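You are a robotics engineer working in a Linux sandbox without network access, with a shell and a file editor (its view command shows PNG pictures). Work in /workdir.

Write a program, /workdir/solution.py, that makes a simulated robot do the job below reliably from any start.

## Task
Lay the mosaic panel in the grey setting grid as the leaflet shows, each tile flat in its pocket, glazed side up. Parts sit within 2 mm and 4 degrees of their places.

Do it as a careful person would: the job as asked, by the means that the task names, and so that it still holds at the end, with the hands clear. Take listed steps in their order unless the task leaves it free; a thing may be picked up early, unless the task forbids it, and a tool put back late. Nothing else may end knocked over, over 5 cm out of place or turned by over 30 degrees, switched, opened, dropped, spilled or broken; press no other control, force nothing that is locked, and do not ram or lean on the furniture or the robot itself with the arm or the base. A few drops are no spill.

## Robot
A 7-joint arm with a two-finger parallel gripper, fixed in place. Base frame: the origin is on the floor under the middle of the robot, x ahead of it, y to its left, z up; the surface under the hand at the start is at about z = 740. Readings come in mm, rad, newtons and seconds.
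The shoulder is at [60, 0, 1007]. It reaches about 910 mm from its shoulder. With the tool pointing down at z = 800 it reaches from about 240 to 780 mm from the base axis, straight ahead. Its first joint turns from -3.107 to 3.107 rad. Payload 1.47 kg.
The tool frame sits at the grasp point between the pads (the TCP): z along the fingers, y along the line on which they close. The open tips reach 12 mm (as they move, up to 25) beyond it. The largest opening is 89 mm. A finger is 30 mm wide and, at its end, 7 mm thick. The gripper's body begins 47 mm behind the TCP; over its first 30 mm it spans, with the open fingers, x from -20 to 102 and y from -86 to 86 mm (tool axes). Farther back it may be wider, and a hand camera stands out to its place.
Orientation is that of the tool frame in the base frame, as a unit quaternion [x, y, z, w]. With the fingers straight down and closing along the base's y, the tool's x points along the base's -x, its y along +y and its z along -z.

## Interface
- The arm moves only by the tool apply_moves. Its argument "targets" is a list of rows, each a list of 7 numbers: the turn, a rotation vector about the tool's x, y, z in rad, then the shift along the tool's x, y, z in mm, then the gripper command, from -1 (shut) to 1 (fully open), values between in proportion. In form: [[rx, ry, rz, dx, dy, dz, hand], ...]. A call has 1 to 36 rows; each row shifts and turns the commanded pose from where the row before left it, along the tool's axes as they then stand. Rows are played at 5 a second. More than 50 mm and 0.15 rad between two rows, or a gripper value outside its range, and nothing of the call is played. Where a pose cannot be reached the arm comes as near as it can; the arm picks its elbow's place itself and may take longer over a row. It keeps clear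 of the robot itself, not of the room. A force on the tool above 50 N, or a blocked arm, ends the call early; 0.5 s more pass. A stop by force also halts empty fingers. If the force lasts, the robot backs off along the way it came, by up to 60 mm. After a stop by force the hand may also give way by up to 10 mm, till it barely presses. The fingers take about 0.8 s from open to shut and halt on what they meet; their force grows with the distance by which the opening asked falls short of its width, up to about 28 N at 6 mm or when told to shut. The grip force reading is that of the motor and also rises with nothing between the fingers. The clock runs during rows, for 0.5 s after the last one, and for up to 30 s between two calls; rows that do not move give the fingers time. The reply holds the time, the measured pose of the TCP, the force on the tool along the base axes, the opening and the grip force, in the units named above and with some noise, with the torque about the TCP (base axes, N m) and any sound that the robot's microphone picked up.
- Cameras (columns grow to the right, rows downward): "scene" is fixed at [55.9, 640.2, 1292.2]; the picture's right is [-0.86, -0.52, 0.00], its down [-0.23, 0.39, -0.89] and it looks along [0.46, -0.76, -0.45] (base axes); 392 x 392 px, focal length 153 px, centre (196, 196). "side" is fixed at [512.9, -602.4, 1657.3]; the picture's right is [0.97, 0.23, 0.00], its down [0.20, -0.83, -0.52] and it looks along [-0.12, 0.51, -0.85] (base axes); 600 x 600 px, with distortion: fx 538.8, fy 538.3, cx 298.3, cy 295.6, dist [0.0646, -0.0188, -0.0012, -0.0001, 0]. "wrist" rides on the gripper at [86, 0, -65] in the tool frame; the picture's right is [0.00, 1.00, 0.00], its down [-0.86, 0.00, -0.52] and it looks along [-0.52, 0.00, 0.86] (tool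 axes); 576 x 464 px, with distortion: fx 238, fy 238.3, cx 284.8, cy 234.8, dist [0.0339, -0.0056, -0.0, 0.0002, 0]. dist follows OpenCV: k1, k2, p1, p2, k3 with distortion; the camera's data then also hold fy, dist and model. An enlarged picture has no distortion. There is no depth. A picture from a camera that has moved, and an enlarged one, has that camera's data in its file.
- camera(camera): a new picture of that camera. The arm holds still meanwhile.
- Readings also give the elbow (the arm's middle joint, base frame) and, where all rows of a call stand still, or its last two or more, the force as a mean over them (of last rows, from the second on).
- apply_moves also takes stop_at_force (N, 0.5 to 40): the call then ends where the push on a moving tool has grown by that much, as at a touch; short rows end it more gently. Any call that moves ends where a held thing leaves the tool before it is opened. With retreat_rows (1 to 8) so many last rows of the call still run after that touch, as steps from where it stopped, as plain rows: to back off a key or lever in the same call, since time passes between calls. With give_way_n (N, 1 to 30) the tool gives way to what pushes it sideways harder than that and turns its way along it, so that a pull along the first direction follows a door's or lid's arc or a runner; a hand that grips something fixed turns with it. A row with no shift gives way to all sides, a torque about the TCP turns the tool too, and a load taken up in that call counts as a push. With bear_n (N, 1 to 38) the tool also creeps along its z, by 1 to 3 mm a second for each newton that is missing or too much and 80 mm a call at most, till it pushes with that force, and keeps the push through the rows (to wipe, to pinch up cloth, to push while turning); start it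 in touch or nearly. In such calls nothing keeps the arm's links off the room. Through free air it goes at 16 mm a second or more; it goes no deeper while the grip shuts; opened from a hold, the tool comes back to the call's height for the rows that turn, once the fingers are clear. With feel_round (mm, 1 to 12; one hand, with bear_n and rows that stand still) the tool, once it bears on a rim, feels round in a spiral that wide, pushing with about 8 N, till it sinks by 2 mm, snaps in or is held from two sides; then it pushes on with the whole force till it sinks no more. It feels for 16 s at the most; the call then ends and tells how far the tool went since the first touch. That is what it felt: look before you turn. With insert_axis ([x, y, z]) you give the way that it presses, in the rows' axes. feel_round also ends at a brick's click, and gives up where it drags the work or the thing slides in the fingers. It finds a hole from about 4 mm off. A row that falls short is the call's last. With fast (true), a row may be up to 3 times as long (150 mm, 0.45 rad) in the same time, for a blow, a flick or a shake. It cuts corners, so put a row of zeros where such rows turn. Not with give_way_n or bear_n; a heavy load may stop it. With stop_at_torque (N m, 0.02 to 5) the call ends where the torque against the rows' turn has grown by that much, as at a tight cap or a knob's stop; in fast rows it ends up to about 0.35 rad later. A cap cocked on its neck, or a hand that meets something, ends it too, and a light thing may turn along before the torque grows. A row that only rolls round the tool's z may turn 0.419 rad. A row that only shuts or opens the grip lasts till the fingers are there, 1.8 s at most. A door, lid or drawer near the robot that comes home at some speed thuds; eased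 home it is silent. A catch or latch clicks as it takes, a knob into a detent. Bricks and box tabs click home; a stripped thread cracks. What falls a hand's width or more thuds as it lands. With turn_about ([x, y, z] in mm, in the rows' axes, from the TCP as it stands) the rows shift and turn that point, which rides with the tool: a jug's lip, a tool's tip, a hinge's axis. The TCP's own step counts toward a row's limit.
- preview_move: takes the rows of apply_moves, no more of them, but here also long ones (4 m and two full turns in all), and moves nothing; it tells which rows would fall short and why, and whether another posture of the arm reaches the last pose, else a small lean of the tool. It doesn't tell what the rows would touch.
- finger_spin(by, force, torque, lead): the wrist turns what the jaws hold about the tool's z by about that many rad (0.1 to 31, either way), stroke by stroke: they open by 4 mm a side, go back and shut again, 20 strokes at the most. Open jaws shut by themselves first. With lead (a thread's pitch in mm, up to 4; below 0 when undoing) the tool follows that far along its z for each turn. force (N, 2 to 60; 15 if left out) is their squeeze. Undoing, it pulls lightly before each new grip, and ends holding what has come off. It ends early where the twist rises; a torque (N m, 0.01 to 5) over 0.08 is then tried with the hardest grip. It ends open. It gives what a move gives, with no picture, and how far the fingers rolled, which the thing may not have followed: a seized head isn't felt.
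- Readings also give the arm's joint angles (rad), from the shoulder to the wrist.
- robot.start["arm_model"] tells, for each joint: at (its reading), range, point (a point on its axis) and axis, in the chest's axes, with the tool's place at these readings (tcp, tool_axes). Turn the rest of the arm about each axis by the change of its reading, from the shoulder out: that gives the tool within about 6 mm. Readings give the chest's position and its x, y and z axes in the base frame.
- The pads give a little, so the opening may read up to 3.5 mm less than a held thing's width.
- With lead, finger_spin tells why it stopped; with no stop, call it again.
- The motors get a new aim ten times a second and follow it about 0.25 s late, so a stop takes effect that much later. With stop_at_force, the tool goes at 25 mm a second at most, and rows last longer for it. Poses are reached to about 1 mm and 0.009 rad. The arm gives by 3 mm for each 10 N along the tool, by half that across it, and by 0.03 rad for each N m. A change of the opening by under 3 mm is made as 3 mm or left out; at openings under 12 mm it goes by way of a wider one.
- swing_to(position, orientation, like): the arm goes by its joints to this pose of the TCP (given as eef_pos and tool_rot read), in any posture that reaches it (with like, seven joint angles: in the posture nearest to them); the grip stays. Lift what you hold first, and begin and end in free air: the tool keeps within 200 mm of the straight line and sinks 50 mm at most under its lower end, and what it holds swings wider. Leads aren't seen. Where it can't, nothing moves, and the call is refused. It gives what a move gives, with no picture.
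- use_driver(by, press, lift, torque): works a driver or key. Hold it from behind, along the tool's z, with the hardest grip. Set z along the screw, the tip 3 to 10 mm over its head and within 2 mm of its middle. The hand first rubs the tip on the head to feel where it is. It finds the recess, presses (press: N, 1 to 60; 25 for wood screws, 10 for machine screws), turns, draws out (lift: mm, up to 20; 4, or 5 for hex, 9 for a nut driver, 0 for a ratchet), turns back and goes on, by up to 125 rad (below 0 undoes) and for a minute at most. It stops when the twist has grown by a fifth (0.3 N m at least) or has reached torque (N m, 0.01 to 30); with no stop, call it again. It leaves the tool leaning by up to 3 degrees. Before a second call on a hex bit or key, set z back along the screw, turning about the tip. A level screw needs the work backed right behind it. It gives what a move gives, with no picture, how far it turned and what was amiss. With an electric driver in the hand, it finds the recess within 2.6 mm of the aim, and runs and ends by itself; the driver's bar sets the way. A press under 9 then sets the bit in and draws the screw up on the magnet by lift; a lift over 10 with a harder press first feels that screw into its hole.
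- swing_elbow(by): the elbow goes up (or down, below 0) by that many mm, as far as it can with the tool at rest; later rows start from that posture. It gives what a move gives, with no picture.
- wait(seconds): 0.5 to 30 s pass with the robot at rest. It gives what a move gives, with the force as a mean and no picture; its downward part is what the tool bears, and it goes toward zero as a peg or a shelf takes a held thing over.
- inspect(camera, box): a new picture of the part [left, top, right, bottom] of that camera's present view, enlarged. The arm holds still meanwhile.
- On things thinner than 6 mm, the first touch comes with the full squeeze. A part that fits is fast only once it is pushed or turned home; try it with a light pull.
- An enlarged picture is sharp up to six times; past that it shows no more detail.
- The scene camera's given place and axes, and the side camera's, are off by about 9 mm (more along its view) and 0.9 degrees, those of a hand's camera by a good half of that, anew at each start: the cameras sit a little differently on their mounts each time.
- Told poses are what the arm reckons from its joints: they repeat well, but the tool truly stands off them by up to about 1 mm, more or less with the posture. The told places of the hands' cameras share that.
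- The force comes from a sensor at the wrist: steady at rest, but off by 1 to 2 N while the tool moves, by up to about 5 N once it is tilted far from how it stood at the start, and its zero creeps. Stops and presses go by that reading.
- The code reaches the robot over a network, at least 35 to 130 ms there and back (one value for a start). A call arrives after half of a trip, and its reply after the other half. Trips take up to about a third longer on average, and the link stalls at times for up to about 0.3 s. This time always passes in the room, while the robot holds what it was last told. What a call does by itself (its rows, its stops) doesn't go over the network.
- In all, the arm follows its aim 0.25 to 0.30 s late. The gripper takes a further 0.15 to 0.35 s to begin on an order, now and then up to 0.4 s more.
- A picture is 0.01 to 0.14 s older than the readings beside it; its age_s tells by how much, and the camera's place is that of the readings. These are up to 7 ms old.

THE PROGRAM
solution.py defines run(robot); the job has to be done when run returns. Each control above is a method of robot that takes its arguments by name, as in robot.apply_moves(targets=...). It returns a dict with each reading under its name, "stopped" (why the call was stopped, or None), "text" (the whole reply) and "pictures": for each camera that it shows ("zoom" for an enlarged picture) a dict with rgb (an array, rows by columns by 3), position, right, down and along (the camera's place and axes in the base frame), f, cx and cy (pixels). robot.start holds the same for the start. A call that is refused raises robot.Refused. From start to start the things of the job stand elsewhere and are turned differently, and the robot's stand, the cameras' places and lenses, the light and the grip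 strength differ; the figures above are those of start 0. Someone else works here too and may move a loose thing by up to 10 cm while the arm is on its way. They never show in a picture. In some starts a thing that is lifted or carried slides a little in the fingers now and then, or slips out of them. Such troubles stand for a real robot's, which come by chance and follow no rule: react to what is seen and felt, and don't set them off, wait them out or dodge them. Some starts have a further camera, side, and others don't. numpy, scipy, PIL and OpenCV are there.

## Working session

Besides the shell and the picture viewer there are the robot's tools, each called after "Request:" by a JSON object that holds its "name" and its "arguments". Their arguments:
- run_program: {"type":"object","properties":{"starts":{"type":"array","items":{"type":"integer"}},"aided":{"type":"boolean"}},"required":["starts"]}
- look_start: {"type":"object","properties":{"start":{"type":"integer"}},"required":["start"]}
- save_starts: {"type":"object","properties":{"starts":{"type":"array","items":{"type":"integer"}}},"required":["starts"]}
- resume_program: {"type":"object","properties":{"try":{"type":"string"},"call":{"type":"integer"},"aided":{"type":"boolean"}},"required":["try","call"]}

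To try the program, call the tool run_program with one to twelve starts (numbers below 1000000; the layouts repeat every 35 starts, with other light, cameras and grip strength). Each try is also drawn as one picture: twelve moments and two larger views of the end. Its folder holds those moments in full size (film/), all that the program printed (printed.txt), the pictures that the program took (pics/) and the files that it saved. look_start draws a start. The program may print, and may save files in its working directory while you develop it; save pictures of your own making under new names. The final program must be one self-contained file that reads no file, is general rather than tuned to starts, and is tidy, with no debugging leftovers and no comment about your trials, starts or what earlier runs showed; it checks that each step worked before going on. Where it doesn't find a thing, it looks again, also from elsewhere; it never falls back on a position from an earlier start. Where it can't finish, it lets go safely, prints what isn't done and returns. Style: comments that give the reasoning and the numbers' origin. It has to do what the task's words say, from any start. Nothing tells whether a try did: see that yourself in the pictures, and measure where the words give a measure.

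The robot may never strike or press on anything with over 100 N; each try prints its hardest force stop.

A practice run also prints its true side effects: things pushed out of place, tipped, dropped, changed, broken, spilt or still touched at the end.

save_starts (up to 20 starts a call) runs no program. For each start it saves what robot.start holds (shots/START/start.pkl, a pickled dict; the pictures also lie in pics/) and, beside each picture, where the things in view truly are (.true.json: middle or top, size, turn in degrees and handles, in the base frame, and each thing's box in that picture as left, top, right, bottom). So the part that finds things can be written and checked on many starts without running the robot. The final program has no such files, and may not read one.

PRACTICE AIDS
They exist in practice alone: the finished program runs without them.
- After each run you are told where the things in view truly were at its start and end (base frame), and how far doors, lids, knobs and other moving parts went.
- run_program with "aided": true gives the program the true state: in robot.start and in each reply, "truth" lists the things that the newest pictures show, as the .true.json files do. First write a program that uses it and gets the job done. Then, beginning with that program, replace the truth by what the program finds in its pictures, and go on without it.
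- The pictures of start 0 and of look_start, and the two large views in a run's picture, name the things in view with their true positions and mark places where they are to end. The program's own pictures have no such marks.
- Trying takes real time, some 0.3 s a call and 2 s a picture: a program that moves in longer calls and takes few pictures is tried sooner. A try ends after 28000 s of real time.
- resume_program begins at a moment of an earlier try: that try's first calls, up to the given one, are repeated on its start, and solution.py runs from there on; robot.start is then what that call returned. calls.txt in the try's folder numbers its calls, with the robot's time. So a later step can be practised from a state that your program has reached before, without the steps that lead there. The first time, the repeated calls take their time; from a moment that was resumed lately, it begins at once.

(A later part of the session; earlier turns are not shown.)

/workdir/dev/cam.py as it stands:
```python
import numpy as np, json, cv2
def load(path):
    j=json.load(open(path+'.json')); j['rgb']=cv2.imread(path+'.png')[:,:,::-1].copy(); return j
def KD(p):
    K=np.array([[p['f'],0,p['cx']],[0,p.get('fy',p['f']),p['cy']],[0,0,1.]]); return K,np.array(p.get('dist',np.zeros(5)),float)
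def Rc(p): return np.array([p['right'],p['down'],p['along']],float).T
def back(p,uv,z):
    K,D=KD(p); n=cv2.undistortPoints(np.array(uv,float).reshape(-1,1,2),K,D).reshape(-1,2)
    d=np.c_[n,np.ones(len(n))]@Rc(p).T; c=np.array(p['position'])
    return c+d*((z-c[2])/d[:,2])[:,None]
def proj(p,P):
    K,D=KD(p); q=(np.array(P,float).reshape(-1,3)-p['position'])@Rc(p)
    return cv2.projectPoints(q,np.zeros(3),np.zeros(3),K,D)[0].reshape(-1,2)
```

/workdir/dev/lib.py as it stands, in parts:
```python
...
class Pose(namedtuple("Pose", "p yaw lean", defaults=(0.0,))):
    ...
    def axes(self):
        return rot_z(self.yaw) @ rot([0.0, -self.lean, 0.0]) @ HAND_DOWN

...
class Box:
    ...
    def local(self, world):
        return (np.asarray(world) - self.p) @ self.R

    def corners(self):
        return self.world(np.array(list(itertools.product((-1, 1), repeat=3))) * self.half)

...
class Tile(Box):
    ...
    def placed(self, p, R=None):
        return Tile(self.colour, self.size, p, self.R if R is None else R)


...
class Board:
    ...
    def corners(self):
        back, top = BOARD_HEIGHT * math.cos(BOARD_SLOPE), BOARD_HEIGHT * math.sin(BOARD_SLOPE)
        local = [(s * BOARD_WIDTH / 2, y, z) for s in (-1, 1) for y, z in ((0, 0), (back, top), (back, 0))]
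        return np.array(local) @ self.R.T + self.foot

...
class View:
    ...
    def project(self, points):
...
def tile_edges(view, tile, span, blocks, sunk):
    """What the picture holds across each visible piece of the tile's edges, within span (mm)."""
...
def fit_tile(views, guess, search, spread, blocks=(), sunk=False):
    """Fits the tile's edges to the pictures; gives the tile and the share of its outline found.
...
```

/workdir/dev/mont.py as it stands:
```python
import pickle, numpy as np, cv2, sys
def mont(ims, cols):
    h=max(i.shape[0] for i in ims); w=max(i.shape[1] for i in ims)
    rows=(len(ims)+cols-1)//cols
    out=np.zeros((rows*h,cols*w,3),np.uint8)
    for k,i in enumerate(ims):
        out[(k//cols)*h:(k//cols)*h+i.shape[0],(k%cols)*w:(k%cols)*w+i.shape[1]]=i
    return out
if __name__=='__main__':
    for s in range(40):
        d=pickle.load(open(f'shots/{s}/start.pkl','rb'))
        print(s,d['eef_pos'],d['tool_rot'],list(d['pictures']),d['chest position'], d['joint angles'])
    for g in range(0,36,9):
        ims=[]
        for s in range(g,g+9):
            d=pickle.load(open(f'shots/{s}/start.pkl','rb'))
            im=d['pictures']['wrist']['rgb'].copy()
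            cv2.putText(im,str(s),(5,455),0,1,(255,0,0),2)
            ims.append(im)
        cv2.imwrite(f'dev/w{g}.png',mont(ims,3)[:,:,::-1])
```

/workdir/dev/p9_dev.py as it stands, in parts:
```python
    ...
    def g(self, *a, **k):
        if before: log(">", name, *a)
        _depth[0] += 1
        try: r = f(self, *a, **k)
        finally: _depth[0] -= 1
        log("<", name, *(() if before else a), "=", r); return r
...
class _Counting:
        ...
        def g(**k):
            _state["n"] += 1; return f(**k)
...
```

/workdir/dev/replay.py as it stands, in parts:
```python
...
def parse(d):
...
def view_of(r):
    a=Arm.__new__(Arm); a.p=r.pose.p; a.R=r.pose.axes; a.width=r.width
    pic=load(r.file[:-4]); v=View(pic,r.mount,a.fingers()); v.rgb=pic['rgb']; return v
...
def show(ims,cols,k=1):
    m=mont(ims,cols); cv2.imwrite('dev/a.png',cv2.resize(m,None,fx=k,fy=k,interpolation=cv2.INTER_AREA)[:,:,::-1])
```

```bash
cd /workdir; tail -32 runs/010_start0/log.txt | cut -c1-200; echo; grep -E "STOP|NOT-ARR|CANNOT|FAILED|slide|touch|SURVEYED|calibrate" runs/010_start16/log.txt | cut -c1-215
```

```text
  90.2 #82 > lay the yellow 49 x 23 tile at column 1, row 2
  90.2 #82  > pick T(yellow 49x23 535.2 -254.8 746.0 y2.950 t0.000) G(P(535.2 -254.8 768.4 y6.091 l0.000) 49/23 open 35)
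  93.0 #84   . at P(535.5 -255.0 828.6 y-0.190 l-0.003) err [0.26 -0.17 -1.40] w 35.40 F [0.00 0.30 0.10] elb 1256 q7 -0.33  
  93.0 #85   picture V20
  93.0 #85   tiles V20 0 ()
  93.0 #85  < pick = None
  93.0 #85  > pick T(yellow 49x23 611.8 -310.4 746.0 y0.315 t0.000) G(P(611.8 -310.4 768.4 y0.315 l0.000) 49/23 open 35)
  94.6 #87   . at P(611.4 -309.8 829.2 y0.309 l-0.003) err [-0.37 0.63 -0.80] w 35.40 F [-0.10 0.60 0.30] elb 1198 q7 -0.81  
  94.6 #88   picture V21
  94.6 #88   tiles V21 1 ()
  94.6 #88  < pick = None
  94.6 #88  > pick T(yellow 49x23 611.8 -310.4 746.0 y0.315 t0.000) G(P(611.8 -310.4 768.4 y0.315 l0.000) 49/23 open 35)
  95.5 #90   . at P(610.8 -310.9 829.5 y0.313 l-0.001) err [-0.97 -0.47 -0.50] w 35.40 F [0.10 0.30 0.20] elb 1200 q7 -0.81  
  95.5 #91   picture V22
  95.5 #91   tiles V22 1 ()
  95.5 #91  < pick = None
  95.5 #91  > pick T(yellow 49x23 535.2 -254.8 746.0 y2.950 t0.000) G(P(535.2 -254.8 768.4 y6.091 l0.000) 49/23 open 35)
  97.0 #93   . at P(534.2 -255.2 830.4 y-0.194 l0.002) err [-1.04 -0.37 0.40] w 35.40 F [-0.30 -0.30 0.20] elb 1257 q7 -0.33  
  97.0 #94   picture V23
  97.0 #94   tiles V23 0 ()
  97.0 #94  < pick = None
  97.0 #94  > pick T(yellow 49x23 535.2 -254.8 746.0 y2.950 t0.000) G(P(535.2 -254.8 768.4 y6.091 l0.000) 49/23 open 35)
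  98.0 #96   . at P(535.6 -254.7 830.0 y-0.190 l0.000) err [0.36 0.13 0.00] w 35.40 F [-0.10 -0.10 0.30] elb 1257 q7 -0.33  
  98.0 #97   picture V24
  98.0 #97   tiles V24 1 (T(yellow 49x23 612.7 -310.4 746.0 y0.316 t0.000))
  98.0 #97  < pick = None
  98.0 #97  > pick T(yellow 49x23 612.7 -310.4 746.0 y0.316 t0.000) G(P(612.7 -310.4 768.4 y0.316 l0.000) 49/23 open 35)
  99.5 #99   . at P(612.7 -310.4 829.5 y0.317 l0.001) err [-0.03 -0.02 -0.50] w 35.40 F [0.20 0.40 -0.10] elb 1197 q7 -0.82  
  99.5 #100   picture V25
  99.5 #100   tiles V25 1 ()
  99.5 #100  < pick = None
  99.5 #100 END real 138 s

   0.0 #0 . at P(459.8 -53.9 1070.1 y3.142 l0.000) err  w 88.80 F [0.00 0.00 0.00] elb 1230 q7 2.41 NOT-ARRIVED 
  21.2 #21 calibrate ([5.02 1.11 -3.56 0.10 5.76 -3.78], B(565.09 -50.53 752.00 y-1.5744))
  32.7 #31 SURVEYED 20 lacking {} (T(blue 49x49 765.5 432.3 746.0 y3.062 t0.000), T(blue 49x23 441.6 193.3 746.0 y0.206 t0.000), T(green 101x23 636.6 248.8 746.0 y1.013 t0.000), T(green 101x23 704.5 212.7 746.0 y1.5
 215.3 #187  > slide T(yellow 49x49 838.4 -360.0 746.0 y0.426 t0.000)
 215.3 #187   < plan_slide T(yellow 49x49 838.4 -360.0 746.0 y0.426 t0.000) = (P(831.4 -359.7 779.8 y-0.033 l0.800), P(669.1 -316.3 779.8 y-0.033 l0.800))
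 227.2 #192    . at P(831.1 -359.4 779.5 y-0.029 l0.799) err [-0.28 0.34 5.74] w 0.00 F [0.70 -0.90 0.40] elb 1013 q7 -0.90 NOT-ARRIVED STOP stopped in row 16: the force on the tool changed by as much as was asked; 
 227.2 #192   < touch P(831.4 -359.7 779.8 y-0.033 l0.800) 752.00 = 751.74
 234.5 #194   . at P(668.9 -313.9 825.3 y-0.040 l0.801) err [-1.20 0.60 -4.70] w 0.00 F [0.30 -0.70 -0.60] elb 1184 q7 -1.25 NOT-ARRIVED 
 234.5 #195  < slide = True
 252.0 #210  > slide T(blue 49x49 765.5 432.3 746.0 y3.062 t0.000)
 252.0 #210   < plan_slide T(blue 49x49 765.5 432.3 746.0 y3.062 t0.000) = (P(764.3 431.6 780.6 y0.550 l0.600), P(646.5 363.6 780.6 y0.550 l0.600))
 264.4 #216    . at P(764.5 432.0 780.2 y0.549 l0.601) err [0.23 0.41 5.59] w 0.00 F [0.40 -1.00 0.10] elb 1057 q7 0.12 NOT-ARRIVED STOP stopped in row 17: the force on the tool changed by as much as was asked; the 
 264.4 #216   < touch P(764.3 431.6 780.6 y0.550 l0.600) 752.00 = 751.59
 270.6 #218   . at P(647.5 362.8 824.7 y0.549 l0.605) err [-1.00 -1.30 -5.30] w 0.00 F [0.90 -1.20 -0.40] elb 1209 q7 0.23 NOT-ARRIVED 
 270.6 #219  < slide = True
 322.6 #265  > slide T(grey 49x23 814.5 339.6 745.9 y1.854 t0.000)
 322.6 #265   < plan_slide T(grey 49x23 814.5 339.6 745.9 y1.854 t0.000) = (P(813.3 339.1 780.6 y0.423 l0.600), P(711.4 237.2 780.6 y0.423 l0.600))
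 333.5 #270    . at P(813.7 339.3 780.1 y0.421 l0.601) err [0.45 0.24 5.49] w 0.00 F [0.30 -1.30 0.30] elb 1054 q7 0.19 NOT-ARRIVED STOP stopped in row 15: the force on the tool changed by as much as was asked; the 
 333.5 #270   < touch P(813.3 339.1 780.6 y0.423 l0.600) 752.00 = 751.49
 340.4 #272   . at P(710.2 236.5 825.4 y0.421 l0.607) err [-1.50 -0.90 -4.60] w 0.00 F [0.10 -1.00 -0.70] elb 1205 q7 0.26 NOT-ARRIVED 
 340.4 #273  < slide = True
 362.6 #292  > slide T(white 49x49 595.1 -482.2 746.0 y1.875 t0.000)
 362.6 #292   < plan_slide T(white 49x49 595.1 -482.2 746.0 y1.875 t0.000) = (P(601.5 -487.9 779.4 y-0.733 l0.250), P(593.2 -457.0 779.4 y-0.733 l0.250))
 373.1 #297    . at P(601.2 -488.4 779.2 y-0.736 l0.245) err [-0.25 -0.50 5.85] w 0.00 F [0.20 -0.70 0.30] elb 1131 q7 0.09 NOT-ARRIVED STOP stopped in row 14: the force on the tool changed by as much as was asked; 
 373.1 #297   < touch P(601.5 -487.9 779.4 y-0.733 l0.250) 752.00 = 751.85
 376.0 #299   . at P(592.3 -457.5 824.3 y-0.737 l0.261) err [-0.50 0.90 -5.70] w 0.00 F [0.00 -0.40 -0.70] elb 1180 q7 0.13 NOT-ARRIVED 
 376.0 #300  < slide = True
 439.2 #355   . at P(539.5 -168.0 792.5 y-0.002 l0.004) err [0.70 -0.61 2.42] w 22.70 F [-2.60 -0.50 3.80] elb 1258 q7 -0.23 NOT-ARRIVED STOP stopped in row 3: the force on the tool passed its limit at 51 N (the rea
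 441.1 #357   . at P(539.4 -167.0 792.6 y-0.004 l0.004) err [0.64 0.43 2.51] w 22.70 F [-0.60 -0.80 0.50] elb 1258 q7 -0.23 NOT-ARRIVED STOP stopped in row 4: the force on the tool changed by as much as was asked; t
 481.8 #392  > slide T(green 101x23 474.9 -215.0 745.8 y0.102 t0.000)
 481.8 #392   < plan_slide T(green 101x23 474.9 -215.0 745.8 y0.102 t0.000) = (P(482.5 -219.0 779.4 y-0.478 l0.250), P(478.5 -225.9 779.4 y-0.478 l0.250))
 490.4 #397    . at P(483.1 -219.2 779.3 y-0.480 l0.249) err [0.63 -0.25 5.95] w 0.00 F [0.00 -0.70 -0.40] elb 1277 q7 0.08 NOT-ARRIVED STOP stopped in row 13: the force on the tool changed by as much as was asked; 
 490.4 #397   < touch P(482.5 -219.0 779.4 y-0.478 l0.250) 752.00 = 751.95
 492.6 #399   . at P(478.9 -226.6 825.6 y-0.477 l0.252) err [-1.00 0.50 -4.40] w 0.00 F [-0.30 -0.80 -0.80] elb 1291 q7 0.02 NOT-ARRIVED 
 492.6 #400  < slide = True
 497.6 #405   . at P(466.8 -222.9 774.5 y0.156 l0.004) err [0.46 -0.88 6.14] w 34.70 F [-0.30 -1.10 -0.20] elb 1269 q7 -0.58 NOT-ARRIVED STOP stopped in row 4: the force on the tool changed by as much as was asked; 
```

```bash
cd /workdir; grep -E "fit |< inspect" runs/010_start16/log.txt | sed -E 's/^ *[0-9.]+ #[0-9]+ +//; s/T\(([a-z]+ [0-9x]+)[^)]*\)/\1/; s/< inspect.*(True|False)\)/   seated \1/' | cut -c1-110 | head -125
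```

```text
fit (V12) green 101x23 share 1.00 d [-0.44 0.20 -0.03] r [-0.02 0.00 0.16]
fit (V12) green 101x23 share 0.95 d [3.34 0.19 0.34] r [-0.01 4.01 0.25]
refit 15 [-0.18 0.22 0.04] yaw -0.2
fit (V13) green 101x23 share 1.00 d [-0.38 0.42 -0.73] r [-1.09 1.54 0.19]
   seated True
fit (V15) white 49x23 share 1.00 d [-0.10 0.10 -0.02] r [-0.01 0.04 -0.04]
fit (V15) white 49x23 share 1.00 d [-1.02 0.12 -1.04] r [-0.01 2.06 -0.03]
refit 22 [0.02 0.03 0.21] yaw 1.1
fit (V16) white 49x23 share 1.00 d [-0.72 0.27 -0.29] r [-0.59 1.90 0.07]
   seated True
fit (V18) green 101x23 share 0.97 d [-0.23 -0.15 -0.11] r [-0.00 -0.02 -0.22]
fit (V18) green 101x23 share 0.99 d [2.86 -0.20 -0.24] r [0.00 4.06 -0.08]
refit 12 [0.22 0.42 -0.11] yaw -0.1
fit (V19) green 101x23 share 1.00 d [-0.38 0.29 -0.60] r [-0.08 -0.80 0.14]
   seated True
fit (V21) yellow 49x23 share 0.92 d [-0.84 -0.15 0.05] r [0.00 -0.05 -0.03]
fit (V21) yellow 49x23 share 0.92 d [-1.42 -0.11 -0.38] r [0.00 -0.38 -0.03]
refit 14 [-0.02 0.12 0.40] yaw -0.5
fit (V22) yellow 49x23 share 1.00 d [-0.69 0.01 0.19] r [0.19 0.11 2.95]
   seated True
fit (V24) white 49x49 share 1.00 d [0.03 -0.56 -0.03] r [-0.04 0.03 0.01]
fit (V24) white 49x49 share 1.00 d [-0.92 -0.29 -1.21] r [-0.03 2.72 0.04]
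refit 20 [0.58 0.10 0.64] yaw -0.2
fit (V25) white 49x49 share 1.00 d [-0.75 -0.69 -0.49] r [-0.43 -0.17 -0.04]
   seated True
fit (V27) grey 49x23 share 0.94 d [0.04 0.19 0.02] r [-0.01 0.06 -0.09]
fit (V27) grey 49x23 share 0.98 d [-0.66 0.43 -0.75] r [-0.02 1.96 -0.09]
refit 19 [0.02 -0.05 0.27] yaw 0.4
fit (V28) grey 49x23 share 1.00 d [0.05 -0.07 0.12] r [-0.32 0.45 0.01]
   seated True
fit (V30) blue 49x23 share 0.93 d [-0.34 -0.01 -0.04] r [-0.01 -0.01 0.02]
fit (V30) blue 49x23 share 0.92 d [-1.47 0.09 -1.23] r [-0.01 1.52 0.02]
refit 16 [-0.11 0.24 -0.08] yaw -1.2
fit (V31) blue 49x23 share 1.00 d [-0.50 0.71 -0.04] r [-0.19 -0.90 -0.01]
   seated True
fit (V33) grey 49x23 share 0.95 d [-0.22 -0.20 -0.03] r [-0.01 -0.00 0.02]
fit (V33) grey 49x23 share 0.96 d [-1.49 -0.07 -1.50] r [-0.01 2.51 0.05]
refit 17 [0.85 0.05 0.04] yaw 0.2
fit (V34) grey 49x23 share 1.00 d [0.41 0.23 0.92] r [-1.84 -1.14 -0.59]
   seated True
fit (V36) blue 49x49 share 0.98 d [-0.18 0.05 -0.10] r [-0.03 -0.02 -0.05]
fit (V36) blue 49x49 share 0.97 d [-0.73 0.12 -0.67] r [-0.02 0.53 -0.07]
refit 13 [0.67 0.11 0.33] yaw -0.6
fit (V37) blue 49x49 share 0.97 d [0.14 0.77 0.09] r [-0.91 0.49 2.55]
   seated True
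fit (V39) yellow 49x49 share 1.00 d [-0.08 -0.38 -0.07] r [-0.05 -0.08 -0.03]
fit (V39) yellow 49x49 share 1.00 d [-0.46 -0.28 -0.46] r [-0.04 -0.09 -0.03]
refit 12 [-0.11 0.07 0.10] yaw 0.1
fit (V40) yellow 49x49 share 1.00 d [-0.64 0.07 -0.40] r [-1.36 -0.09 -0.55]
   seated True
fit (V44) yellow 49x49 share 0.94 d [0.18 0.21 0.01] r [0.03 0.06 0.06]
fit (V44) yellow 49x49 share 0.91 d [0.08 0.35 -0.43] r [-0.02 -0.67 -0.11]
refit 15 [0.18 -0.14 0.12] yaw 1.0
fit (V45) yellow 49x49 share 1.00 d [0.50 -0.13 -0.06] r [0.58 1.56 -0.33]
   seated True
fit (V49) blue 49x49 share 1.00 d [0.03 -0.38 0.00] r [-0.03 0.09 -0.02]
fit (V49) blue 49x49 share 1.00 d [-0.69 -0.16 -0.85] r [-0.03 2.27 0.00]
refit 9 [-0.31 -0.18 0.23] yaw 0.2
fit (V50) blue 49x49 share 1.00 d [-0.11 -0.54 -0.46] r [-1.49 0.35 -1.07]
   seated True
fit (V52) grey 49x23 share 0.97 d [-0.24 -0.00 0.01] r [-0.00 0.01 -0.08]
fit (V52) grey 49x23 share 0.97 d [-0.82 0.00 -0.61] r [-0.00 1.10 -0.07]
refit 11 [0.03 -0.07 -0.07] yaw 0.1
fit (V53) grey 49x23 share 1.00 d [-0.35 -0.35 -0.02] r [-0.63 -1.77 1.93]
   seated True
fit (V55) blue 49x23 share 1.00 d [0.88 0.18 -0.20] r [-0.01 -0.03 -0.04]
fit (V55) blue 49x23 share 1.00 d [0.26 0.24 -1.21] r [-0.01 1.18 -0.04]
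refit 12 [-0.10 -0.16 -0.14] yaw 1.4
fit (V56) blue 49x23 share 1.00 d [-0.24 -0.45 0.04] r [-0.31 1.92 -0.04]
   seated True
fit (V60) grey 49x23 share 1.00 d [-0.48 -0.14 -0.01] r [-0.00 -0.04 0.02]
fit (V60) grey 49x23 share 0.98 d [-1.66 -0.02 -1.10] r [-0.00 0.69 0.04]
refit 11 [-0.08 -0.22 0.00] yaw -0.6
fit (V61) grey 49x23 share 1.00 d [0.15 0.32 -0.25] r [-0.45 -0.28 -0.10]
   seated True
fit (V65) white 49x49 share 1.00 d [-0.36 0.11 -0.03] r [-0.05 0.04 -0.07]
fit (V65) white 49x49 share 1.00 d [-0.83 0.10 -0.52] r [-0.05 1.02 -0.08]
refit 12 [0.05 -0.27 -0.10] yaw -0.1
fit (V66) white 49x49 share 1.00 d [0.18 2.76 1.97] r [7.59 1.57 0.15]
   seated False
fit (V68) yellow 49x23 share 0.94 d [-0.36 -0.04 0.03] r [-0.00 0.01 -0.03]
fit (V68) yellow 49x23 share 0.88 d [-0.92 -0.01 -0.20] r [-0.00 2.93 -0.01]
refit 5 [0.16 -0.13 0.06] yaw -0.7
fit (V69) yellow 49x23 share 0.94 d [-0.05 -0.07 -0.00] r [-0.00 0.00 -0.02]
fit (V69) yellow 49x23 share 0.94 d [-0.31 -0.04 -0.34] r [0.00 0.92 -0.02]
refit 5 [0.17 -0.01 0.01] yaw -0.4
fit (V70) yellow 49x23 share 0.94 d [0.14 0.06 -0.02] r [-0.01 0.01 -0.03]
fit (V70) yellow 49x23 share 0.94 d [-0.05 0.09 -0.33] r [-0.01 0.88 -0.03]
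refit 5 [0.15 -0.02 0.02] yaw -0.4
fit (V71) yellow 49x23 share 0.94 d [0.02 0.03 -0.01] r [-0.01 0.01 -0.04]
fit (V71) yellow 49x23 share 0.94 d [-0.19 0.06 -0.31] r [-0.01 0.85 -0.04]
refit 5 [0.14 -0.04 0.03] yaw -0.3
fit (V72) yellow 49x23 share 0.99 d [0.03 0.00 -0.26] r [0.69 1.70 -1.42]
   seated True
fit (V74) green 101x23 share 1.00 d [-0.32 -0.33 -0.13] r [0.00 -0.08 -0.04]
fit (V74) green 101x23 share 1.00 d [-1.00 -0.23 -1.11] r [0.01 0.82 -0.06]
refit 9 [-0.36 -0.04 -0.18] yaw -0.5
fit (V75) green 101x23 share 1.00 d [0.04 0.01 -0.22] r [-0.14 -0.56 -0.96]
   seated True
fit (V77) white 49x23 share 1.00 d [-0.40 0.42 0.07] r [-0.02 0.06 -0.01]
fit (V77) white 49x23 share 1.00 d [-1.32 0.38 -0.90] r [-0.02 2.36 -0.02]
refit 8 [0.10 -0.26 0.02] yaw 1.5
fit (V78) white 49x23 share 1.00 d [0.38 -0.13 -0.10] r [-0.16 1.00 0.17]
   seated True
fit (V83) green 101x23 share 1.00 d [-0.78 -0.38 0.01] r [0.01 -0.07 -0.14]
fit (V83) green 101x23 share 1.00 d [-1.08 -0.35 -0.17] r [0.01 -0.18 -0.16]
refit 1 [-0.28 0.00 -0.01] yaw -0.1
fit (V84) green 101x23 share 1.00 d [0.16 0.54 -0.44] r [-0.46 -0.36 -0.40]
   seated True
```

```bash
cd /workdir; python3 - <<'EOF'
import sys; sys.path.insert(0,'dev')
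from mont import *
import glob
fs=[glob.glob(f'runs/010_start{s}/ov_{n:03d}_*')[0] for s,n in ((0,20),(0,21),(0,24),(16,65),(16,66),(16,80))]
cv2.imwrite('dev/a.png',mont([cv2.imread(f) for f in fs],3))
EOF
grep -n -A14 "V65" runs/010_start16/log.txt | head -5 >/dev/null; awk '/#33[0-9] |#34[0-4] /' runs/010_start16/log.txt | cut -c1-170 | tail -24;  awk '/#40[0-9] /' runs/010_start16/log.txt | cut -c1-200
```

```text
 409.9 #330   . at P(539.1 -167.5 792.0 y-0.002 l0.004) err [0.20 -0.03 1.88] w 22.70 F [-4.70 -0.20 11.50] elb 1258 q7 -0.24  
 411.1 #331   . at P(539.1 -167.5 791.9 y-0.002 l0.006) err [0.20 -0.03 1.78] w 22.70 F [-4.50 0.70 12.90] elb 1258 q7 -0.25  
 412.4 #332   . at P(539.4 -167.9 792.0 y0.002 l-0.004) err [0.50 -0.43 1.88] w 22.70 F [-6.20 0.80 14.90] elb 1258 q7 -0.25  
 413.6 #333   . at P(539.3 -168.2 792.3 y-0.004 l0.002) err [0.40 -0.73 2.18] w 22.70 F [-6.70 0.50 16.60] elb 1258 q7 -0.24  
 414.8 #334   . at P(539.3 -167.6 792.1 y-0.004 l0.004) err [0.40 -0.13 1.98] w 22.70 F [-6.40 0.40 17.90] elb 1258 q7 -0.24  
 416.1 #335   . at P(539.4 -167.5 792.1 y-0.002 l0.006) err [0.50 -0.03 1.98] w 22.70 F [-7.30 0.60 20.00] elb 1258 q7 -0.24  
 417.3 #336   . at P(539.4 -167.5 792.2 y-0.006 l0.002) err [0.50 -0.03 2.08] w 22.70 F [-8.60 0.80 21.80] elb 1258 q7 -0.23  
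 417.3 #337   picture V69
 417.3 #337   fit (V69) T(yellow 49x23 539.3 -167.6 770.0 y-0.007 t0.003) share 0.94 d [-0.05 -0.07 -0.00] r [-0.00 0.00 -0.02]
 417.3 #337   fit (V69) T(yellow 49x23 539.1 -167.6 769.7 y-0.007 t0.007) share 0.94 d [-0.31 -0.04 -0.34] r [0.00 0.92 -0.02]
 417.3 #337   refit 5 [0.17 -0.01 0.01] yaw -0.4
 418.7 #338   . at P(539.4 -167.5 792.1 y-0.006 l0.002) err [0.44 -0.19 2.03] w 22.70 F [-9.50 1.00 23.70] elb 1258 q7 -0.23  
 419.9 #339   . at P(539.5 -167.6 792.1 y-0.004 l0.002) err [0.54 -0.29 2.03] w 22.70 F [-9.10 0.40 24.90] elb 1258 q7 -0.24  
 421.2 #340   . at P(539.5 -167.6 792.0 y-0.002 l0.002) err [0.54 -0.29 1.93] w 22.70 F [-10.30 0.60 26.90] elb 1258 q7 -0.24  
 422.4 #341   . at P(539.5 -168.4 792.3 y-0.002 l0.006) err [0.54 -1.09 2.23] w 22.70 F [-10.30 0.00 28.30] elb 1258 q7 -0.24  
 423.7 #342   . at P(539.2 -167.8 792.0 y-0.002 l0.008) err [0.24 -0.49 1.93] w 22.70 F [-9.90 0.80 29.40] elb 1258 q7 -0.24  
 424.9 #343   . at P(539.4 -167.8 792.0 y-0.004 l-0.000) err [0.44 -0.49 1.93] w 22.70 F [-11.20 1.20 31.80] elb 1257 q7 -0.24  
 426.2 #344   . at P(539.3 -167.8 792.0 y-0.004 l0.004) err [0.34 -0.49 1.93] w 22.70 F [-10.50 0.30 32.80] elb 1258 q7 -0.24  
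 492.6 #400   picture V80
 492.6 #400   tiles V80 0 ()
 492.6 #400  < slide = True
 492.6 #400  > pick T(green 101x23 472.4 -223.2 745.8 y0.102 t0.000) G(P(472.4 -223.2 768.4 y0.102 l0.000) 101/23 open 35)
 494.5 #402   . at P(472.9 -222.8 830.2 y0.100 l0.006) err [0.54 0.39 0.20] w 34.70 F [-0.10 -0.60 -0.80] elb 1284 q7 -0.55  
 494.5 #403   picture V81
 494.5 #403   tiles V81 1 (T(green 101x23 472.3 -221.1 745.8 y0.157 t0.000))
 496.1 #404   . at P(465.5 -221.6 785.0 y0.158 l0.002) err [-0.84 0.42 -0.36] w 34.70 F [-0.10 -0.70 -0.40] elb 1273 q7 -0.59  
 497.6 #405   . at P(466.8 -222.9 774.5 y0.156 l0.004) err [0.46 -0.88 6.14] w 34.70 F [-0.30 -1.10 -0.20] elb 1269 q7 -0.58 NOT-ARRIVED STOP stopped in row 4: the force on the tool changed by as much
 498.6 #406   . at P(466.5 -222.0 829.8 y0.156 l0.004) err [-0.30 0.90 -0.20] w 34.70 F [0.10 -0.70 -0.30] elb 1286 q7 -0.61  
 498.6 #406  < pick = None
 498.6 #406  > pick T(green 101x23 472.3 -221.1 745.8 y0.157 t0.000) G(P(466.3 -222.0 768.4 y0.157 l0.000) 101/23 open 35)
 499.6 #408   . at P(466.5 -221.2 830.1 y0.156 l-0.002) err [0.16 0.82 0.10] w 34.70 F [-0.20 -0.70 -0.60] elb 1285 q7 -0.62  
 499.6 #409   picture V82
 499.6 #409   tiles V82 1 (T(green 101x23 473.1 -221.3 745.9 y0.158 t0.000))
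```

View /workdir/dev/a.png

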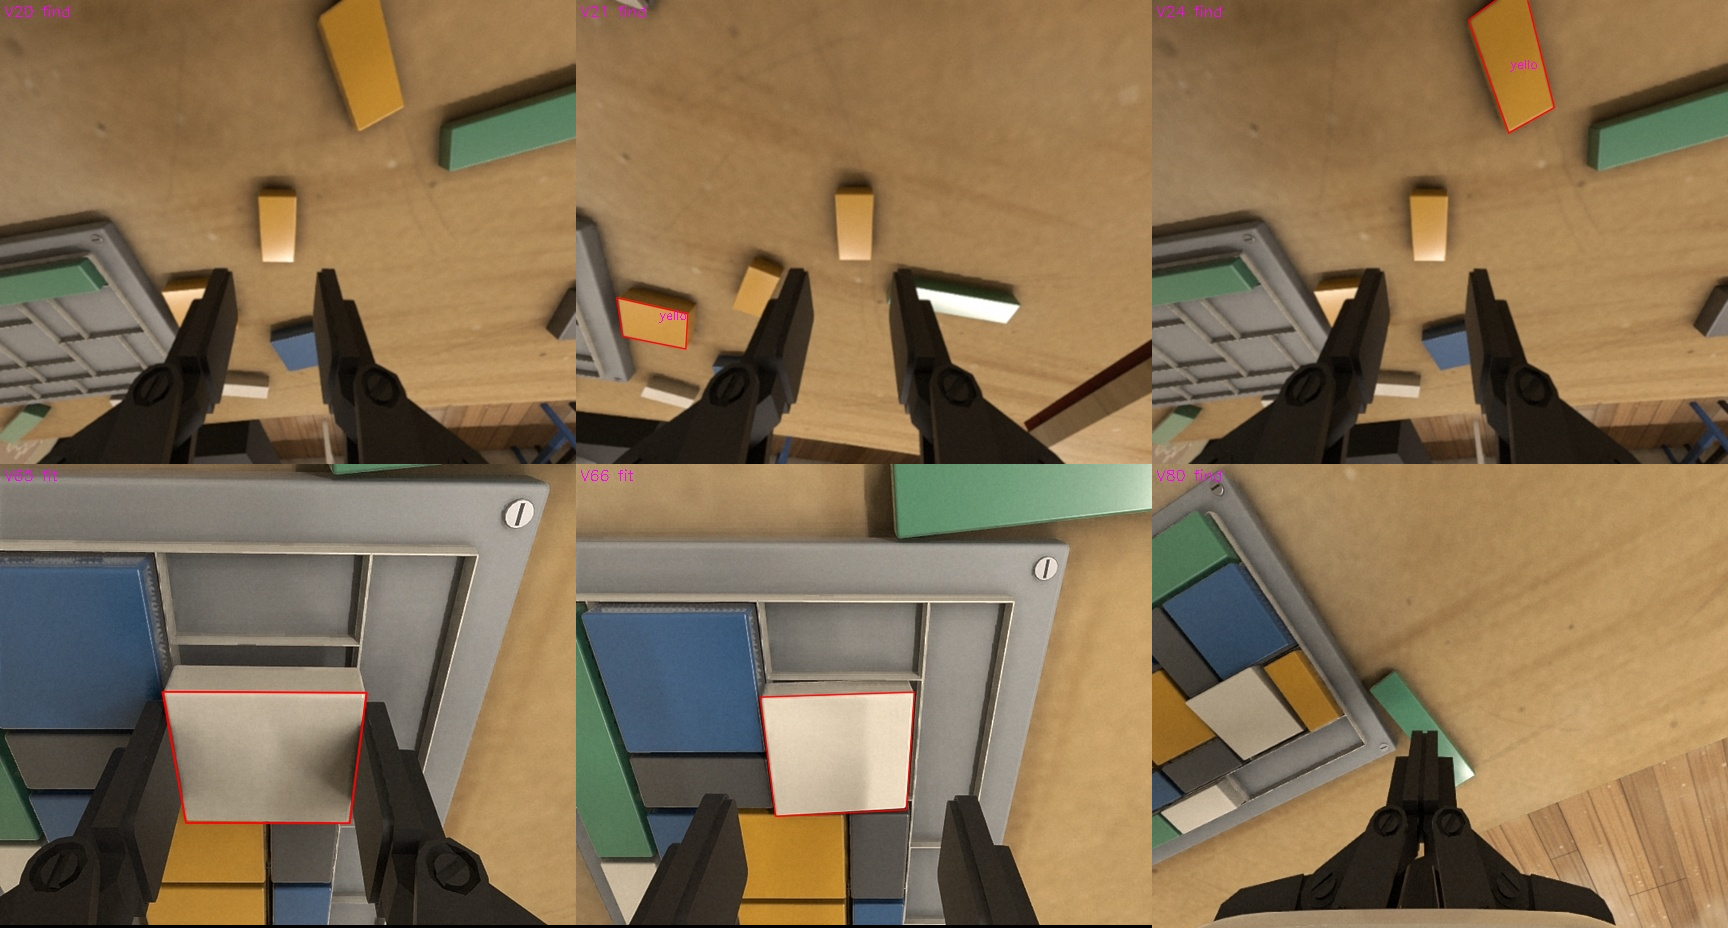

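```bash
cd /workdir; grep -B9 -A8 "picture V65" runs/010_start16/log.txt | cut -c1-170; echo; grep -B1 -E "w (2[6-9]|5[2-5])\.[0-9]+ F" runs/010_start16/log.txt | grep -E " 7[89][0-9]\.[0-9] y" | cut -c8-140 | head -44
cat > dev/t6.py <<'EOF'
from replay import *
import lib
for rad in (1.0,1.5,2.0):
    lib.EDGE_RADIUS=rad; D=[]
    for d in ('runs/010_start16','runs/010_start0'):
        for n,r in parse(d).items():
            if r.held is None or n in (68,69,70,71): continue
            v=view_of(r); g=r.held.placed(r.pose.p+r.pose.axes@r.held.p,r.pose.axes@r.held.R)
            t,sh=fit_tile([v],g,{},(4,.3,2.,.003,.04,.003))
            D.append([*g.local(t.p),*Rotation.from_matrix(g.R.T@t.R).as_rotvec()*100,sh])
    print(rad,np.mean(D,0),np.std(D,0))
EOF
python3 dev/t6.py
```

```text
 377.9 #303   tiles V64 1 (T(white 49x49 590.3 -455.9 746.0 y1.879 t0.000))
 379.5 #304   . at P(590.5 -456.1 783.3 y-1.264 l-0.002) err [0.19 -0.21 0.20] w 61.10 F [-0.10 -0.80 0.00] elb 1105 q7 0.57  
 380.9 #305   . at P(590.2 -455.8 765.4 y-1.264 l-0.005) err [-0.11 0.09 -0.70] w 61.10 F [0.10 -0.60 -0.30] elb 1098 q7 0.57  
 382.9 #306   . at P(590.3 -455.9 765.8 y-1.264 l-0.004) err [0.05 -0.05 0.05] w 49.30 F [-0.10 -0.60 0.00] elb 1099 q7 0.57  
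 384.3 #307   . at P(590.7 -455.5 805.5 y-1.264 l-0.000) err [0.40 0.40 -0.50] w 49.30 F [0.00 -0.90 -0.40] elb 1113 q7 0.57  
 384.3 #307  < pick = T(white 49x49 0.1 0.0 19.8 y0.000 t0.000)
 384.3 #307  > place the white 49 x 49 tile at column 8, row 4 T(white 49x49 0.1 0.0 19.8 y0.000 t0.000)
 387.4 #309   . at P(537.2 -129.3 805.9 y-1.571 l0.003) err [-1.61 -0.93 -0.10] w 49.30 F [-0.10 -0.70 -1.00] elb 1269 q7 1.33  
 388.9 #310   . at P(538.2 -128.0 788.3 y-1.569 l0.001) err [-0.61 0.37 0.50] w 49.30 F [0.00 -0.80 -0.80] elb 1263 q7 1.34  
 388.9 #311   picture V65
 388.9 #311   fit (V65) T(white 49x49 538.3 -127.7 768.5 y-1.570 t0.002) share 1.00 d [-0.36 0.11 -0.03] r [-0.05 0.04 -0.07]
 388.9 #311   fit (V65) T(white 49x49 538.3 -127.3 768.0 y-1.570 t0.009) share 1.00 d [-0.83 0.10 -0.52] r [-0.05 1.02 -0.08]
 388.9 #311   refit 12 [0.05 -0.27 -0.10] yaw -0.1
 390.2 #312   . at P(538.6 -128.9 787.9 y-1.569 l0.001) err [-0.16 0.09 0.20] w 49.30 F [-0.10 -0.60 -1.00] elb 1262 q7 1.34  
 391.8 #313   . at P(538.5 -129.0 787.9 y-1.578 l0.001) err [-0.18 -0.06 0.10] w 54.10 F [-0.30 -0.60 -0.30] elb 1262 q7 1.34  
 392.8 #314   . at P(538.2 -129.6 824.8 y-1.576 l-0.001) err [-0.30 -0.60 -0.20] w 54.10 F [-0.30 -0.80 -0.40] elb 1274 q7 1.33  
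 392.8 #314  < place = True
 392.8 #315  picture V66

#45   . at P(630.1 26.4 789.6 y-1.582 l-0.004) err [0.10 0.26 -0.50] w 23.20 F [0.10 -0.30 -0.90] elb 1218 q7 1.38  
#46   . at P(630.1 26.6 789.7 y-1.582 l-0.004) err [0.05 0.33 -0.15] w 28.00 F [0.10 -0.30 -0.20] elb 1218 q7 1.38  
#60   . at P(630.9 -51.8 790.4 y-1.582 l0.001) err [0.76 -0.74 0.37] w 28.00 F [0.50 -0.10 -0.20] elb 1215 q7 1.23  
#74   . at P(630.2 -128.1 790.5 y1.568 l-0.004) err [0.30 0.18 0.42] w 28.00 F [0.50 -0.20 -0.20] elb 1219 q7 -1.75  
#88   . at P(592.4 66.4 790.5 y-0.006 l0.000) err [-0.16 -0.27 0.03] w 22.70 F [0.00 0.00 -0.30] elb 1246 q7 0.08  
#89   . at P(592.5 66.4 790.7 y-0.006 l0.002) err [0.02 -0.14 0.22] w 28.00 F [0.10 0.00 -0.10] elb 1246 q7 0.08  
#103   . at P(591.5 28.5 788.3 y-0.004 l0.000) err [-0.10 0.45 -0.15] w 48.80 F [0.00 -0.50 -0.90] elb 1246 q7 -0.01  
#104   . at P(591.7 28.4 788.5 y-0.004 l0.000) err [0.15 0.12 0.13] w 54.10 F [-0.10 -0.50 -0.20] elb 1246 q7 -0.01  
#121   . at P(604.3 -25.6 790.3 y-1.571 l0.000) err [0.33 -0.46 -0.04] w 22.70 F [-0.20 -0.60 -0.40] elb 1239 q7 1.38  
#122   . at P(604.1 -25.5 790.3 y-1.571 l0.007) err [-0.04 -0.13 -0.02] w 28.00 F [-0.20 -0.60 -0.10] elb 1239 q7 1.39  
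#136   . at P(603.9 -76.7 790.0 y1.565 l0.000) err [-0.10 0.09 0.07] w 28.00 F [0.30 -0.50 -0.20] elb 1237 q7 -1.57  
#151   . at P(592.3 -115.0 789.8 y0.000 l0.006) err [-0.13 0.40 -0.30] w 23.20 F [0.20 -0.20 -0.50] elb 1242 q7 -0.22  
#152   . at P(592.3 -115.0 789.9 y0.002 l0.006) err [-0.07 0.20 -0.05] w 28.00 F [0.20 -0.20 -0.20] elb 1242 q7 -0.22  
#169   . at P(591.4 -154.9 788.2 y-0.004 l0.000) err [0.25 -0.39 0.07] w 49.30 F [0.10 -0.30 -0.70] elb 1236 q7 -0.29  
#170   . at P(591.5 -155.0 788.3 y-0.004 l0.002) err [0.23 -0.29 0.14] w 54.10 F [0.10 -0.20 -0.10] elb 1236 q7 -0.29  
#184   . at P(565.6 -24.3 788.2 y-0.004 l-0.000) err [0.11 -0.21 0.28] w 48.80 F [0.20 -0.30 -0.80] elb 1258 q7 -0.04  
#185   . at P(565.6 -24.3 788.2 y-0.004 l-0.000) err [0.05 -0.11 0.14] w 54.10 F [0.20 -0.20 -0.30] elb 1258 q7 -0.04  
#208   . at P(564.6 -77.1 787.6 y-1.574 l0.001) err [-0.20 -0.10 0.05] w 54.10 F [0.30 -0.60 -0.40] elb 1225 q7 0.95  
#210   < plan_slide T(blue 49x49 765.5 432.3 746.0 y3.062 t0.000) = (P(764.3 431.6 780.6 y0.550 l0.600), P(646.5 363.6 780.6 y0.550 l
#232   . at P(539.3 53.4 788.3 y-0.004 l-0.004) err [0.10 -0.35 0.26] w 48.80 F [0.20 -0.60 -0.90] elb 1268 q7 0.09  
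#233   . at P(539.1 53.4 788.2 y-0.004 l-0.004) err [-0.15 -0.17 0.03] w 54.10 F [0.20 -0.60 -0.20] elb 1268 q7 0.09  
#247   . at P(539.2 14.5 790.2 y-0.008 l-0.000) err [0.04 -0.03 0.17] w 28.00 F [0.20 -0.70 -0.30] elb 1269 q7 0.01  
#262   . at P(525.8 -24.5 789.9 y-1.578 l0.003) err [0.02 -0.23 -0.02] w 23.20 F [0.00 -0.80 -0.70] elb 1274 q7 1.45  
#263   . at P(525.7 -24.6 789.8 y-1.578 l0.003) err [-0.09 -0.22 -0.11] w 28.00 F [0.10 -0.70 -0.40] elb 1274 q7 1.45  
#289   . at P(525.5 -76.3 790.1 y1.569 l0.003) err [-0.23 -0.30 0.03] w 22.70 F [0.20 -0.30 -0.40] elb 1260 q7 -1.39  
#290   . at P(525.4 -76.1 790.1 y1.569 l0.003) err [-0.22 0.05 0.02] w 28.00 F [0.10 -0.30 -0.10] elb 1260 q7 -1.39  
#312   . at P(538.6 -128.9 787.9 y-1.569 l0.001) err [-0.16 0.09 0.20] w 49.30 F [-0.10 -0.60 -1.00] elb 1262 q7 1.34  
#313   . at P(538.5 -129.0 787.9 y-1.578 l0.001) err [-0.18 -0.06 0.10] w 54.10 F [-0.30 -0.60 -0.30] elb 1262 q7 1.34  
#357   . at P(539.4 -167.0 792.6 y-0.004 l0.004) err [0.64 0.43 2.51] w 22.70 F [-0.60 -0.80 0.50] elb 1258 q7 -0.23 NOT-ARRIVED STOP
#358   . at P(539.6 -166.9 792.6 y-0.004 l-0.004) err [0.20 0.10 0.00] w 28.00 F [0.00 -0.80 -0.10] elb 1258 q7 -0.22  
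#372   . at P(499.8 28.5 790.1 y1.565 l-0.006) err [0.16 0.17 0.21] w 22.70 F [-0.20 -0.70 -1.10] elb 1277 q7 -1.27  
#373   . at P(499.8 28.6 790.1 y1.565 l-0.006) err [0.08 0.18 0.10] w 28.00 F [-0.40 -0.70 -0.60] elb 1277 q7 -1.27  
#389   . at P(500.0 -50.2 790.4 y-1.576 l-0.003) err [0.37 0.32 0.31] w 22.70 F [0.10 -0.90 -0.60] elb 1281 q7 1.50  
#390   . at P(499.9 -50.2 790.5 y-1.576 l-0.003) err [0.08 0.16 0.26] w 28.00 F [0.10 -1.00 -0.40] elb 1281 q7 1.50  
#418   . at P(499.3 -133.1 790.3 y1.568 l0.000) err [0.17 0.27 0.24] w 22.70 F [0.00 -0.90 -0.70] elb 1275 q7 -1.72  
#419   . at P(499.1 -133.1 790.0 y1.568 l0.000) err [-0.12 0.14 -0.18] w 28.00 F [0.00 -0.90 -0.10] elb 1275 q7 -1.72  
1.0 [-0.82  0.01 -0.76 -0.01  1.18 -0.05  0.98] [0.67 0.22 0.51 0.02 1.04 0.09 0.03]
1.5 [-0.44  0.02 -0.37 -0.01  1.55 -0.06  0.98] [0.67 0.22 0.47 0.02 1.17 0.09 0.03]
2.0 [-0.1   0.02  0.04 -0.01  1.9  -0.05  0.98] [0.66 0.22 0.5  0.02 1.46 0.1  0.03]
```

```bash
cd /workdir; cat > dev/t6.py <<'EOF'
from replay import *
import lib
import collections
import PIL.Image
prof=collections.defaultdict(list); crops=[]
for d in ('runs/010_start16','runs/010_start0'):
    for n,r in parse(d).items():
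        if r.held is None or n in (68,69,70,71): continue
        v=view_of(r); g=r.held.placed(r.pose.p+r.pose.axes@r.held.p,r.pose.axes@r.held.R)
        e=tile_edges(v,g,3,(),False)
        for s,sc,l in zip(e.strength,e.scale,e.line):
            prof[l].append(np.interp(np.arange(-2.5,2.6,.25),e.offsets/sc,s/(s+.2)))
        if len(crops)<6 and n in (15,21,24,27,30,12):
            c=v.project(g.corners()[7]).astype(int); im=v.rgb.copy()
            crops.append(cv2.resize(im[max(c[1]-45,0):c[1]+35,c[0]-25:c[0]+75],None,fx=5,fy=5,interpolation=cv2.INTER_CUBIC))
print('   ',np.arange(-2.5,2.6,.25))
for l in sorted(prof): print(l,len(prof[l]),np.mean(prof[l],0))
show(crops,3)
EOF
python3 dev/t6.py
```

```text
    [-2.5  -2.25 -2.   -1.75 -1.5  -1.25 -1.   -0.75 -0.5  -0.25  0.    0.25  0.5   0.75  1.    1.25  1.5   1.75  2.    2.25  2.5 ]
0 56 [0.02 0.01 0.01 0.   0.01 0.02 0.03 0.06 0.17 0.39 0.56 0.55 0.38 0.16 0.05 0.02 0.   0.   0.09 0.16 0.17]
2 56 [0.03 0.06 0.11 0.17 0.22 0.23 0.25 0.32 0.29 0.23 0.21 0.22 0.19 0.18 0.18 0.12 0.05 0.02 0.01 0.03 0.06]
3 56 [0.03 0.04 0.04 0.04 0.06 0.1  0.14 0.23 0.42 0.47 0.44 0.39 0.28 0.13 0.11 0.22 0.29 0.31 0.26 0.18 0.19]
4 124 [0.03 0.04 0.05 0.07 0.11 0.16 0.26 0.35 0.37 0.41 0.41 0.36 0.3  0.28 0.24 0.22 0.19 0.16 0.17 0.16 0.16]
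6 124 [0.06 0.07 0.09 0.13 0.19 0.21 0.25 0.34 0.48 0.53 0.43 0.31 0.21 0.1  0.07 0.09 0.09 0.09 0.1  0.12 0.11]
```

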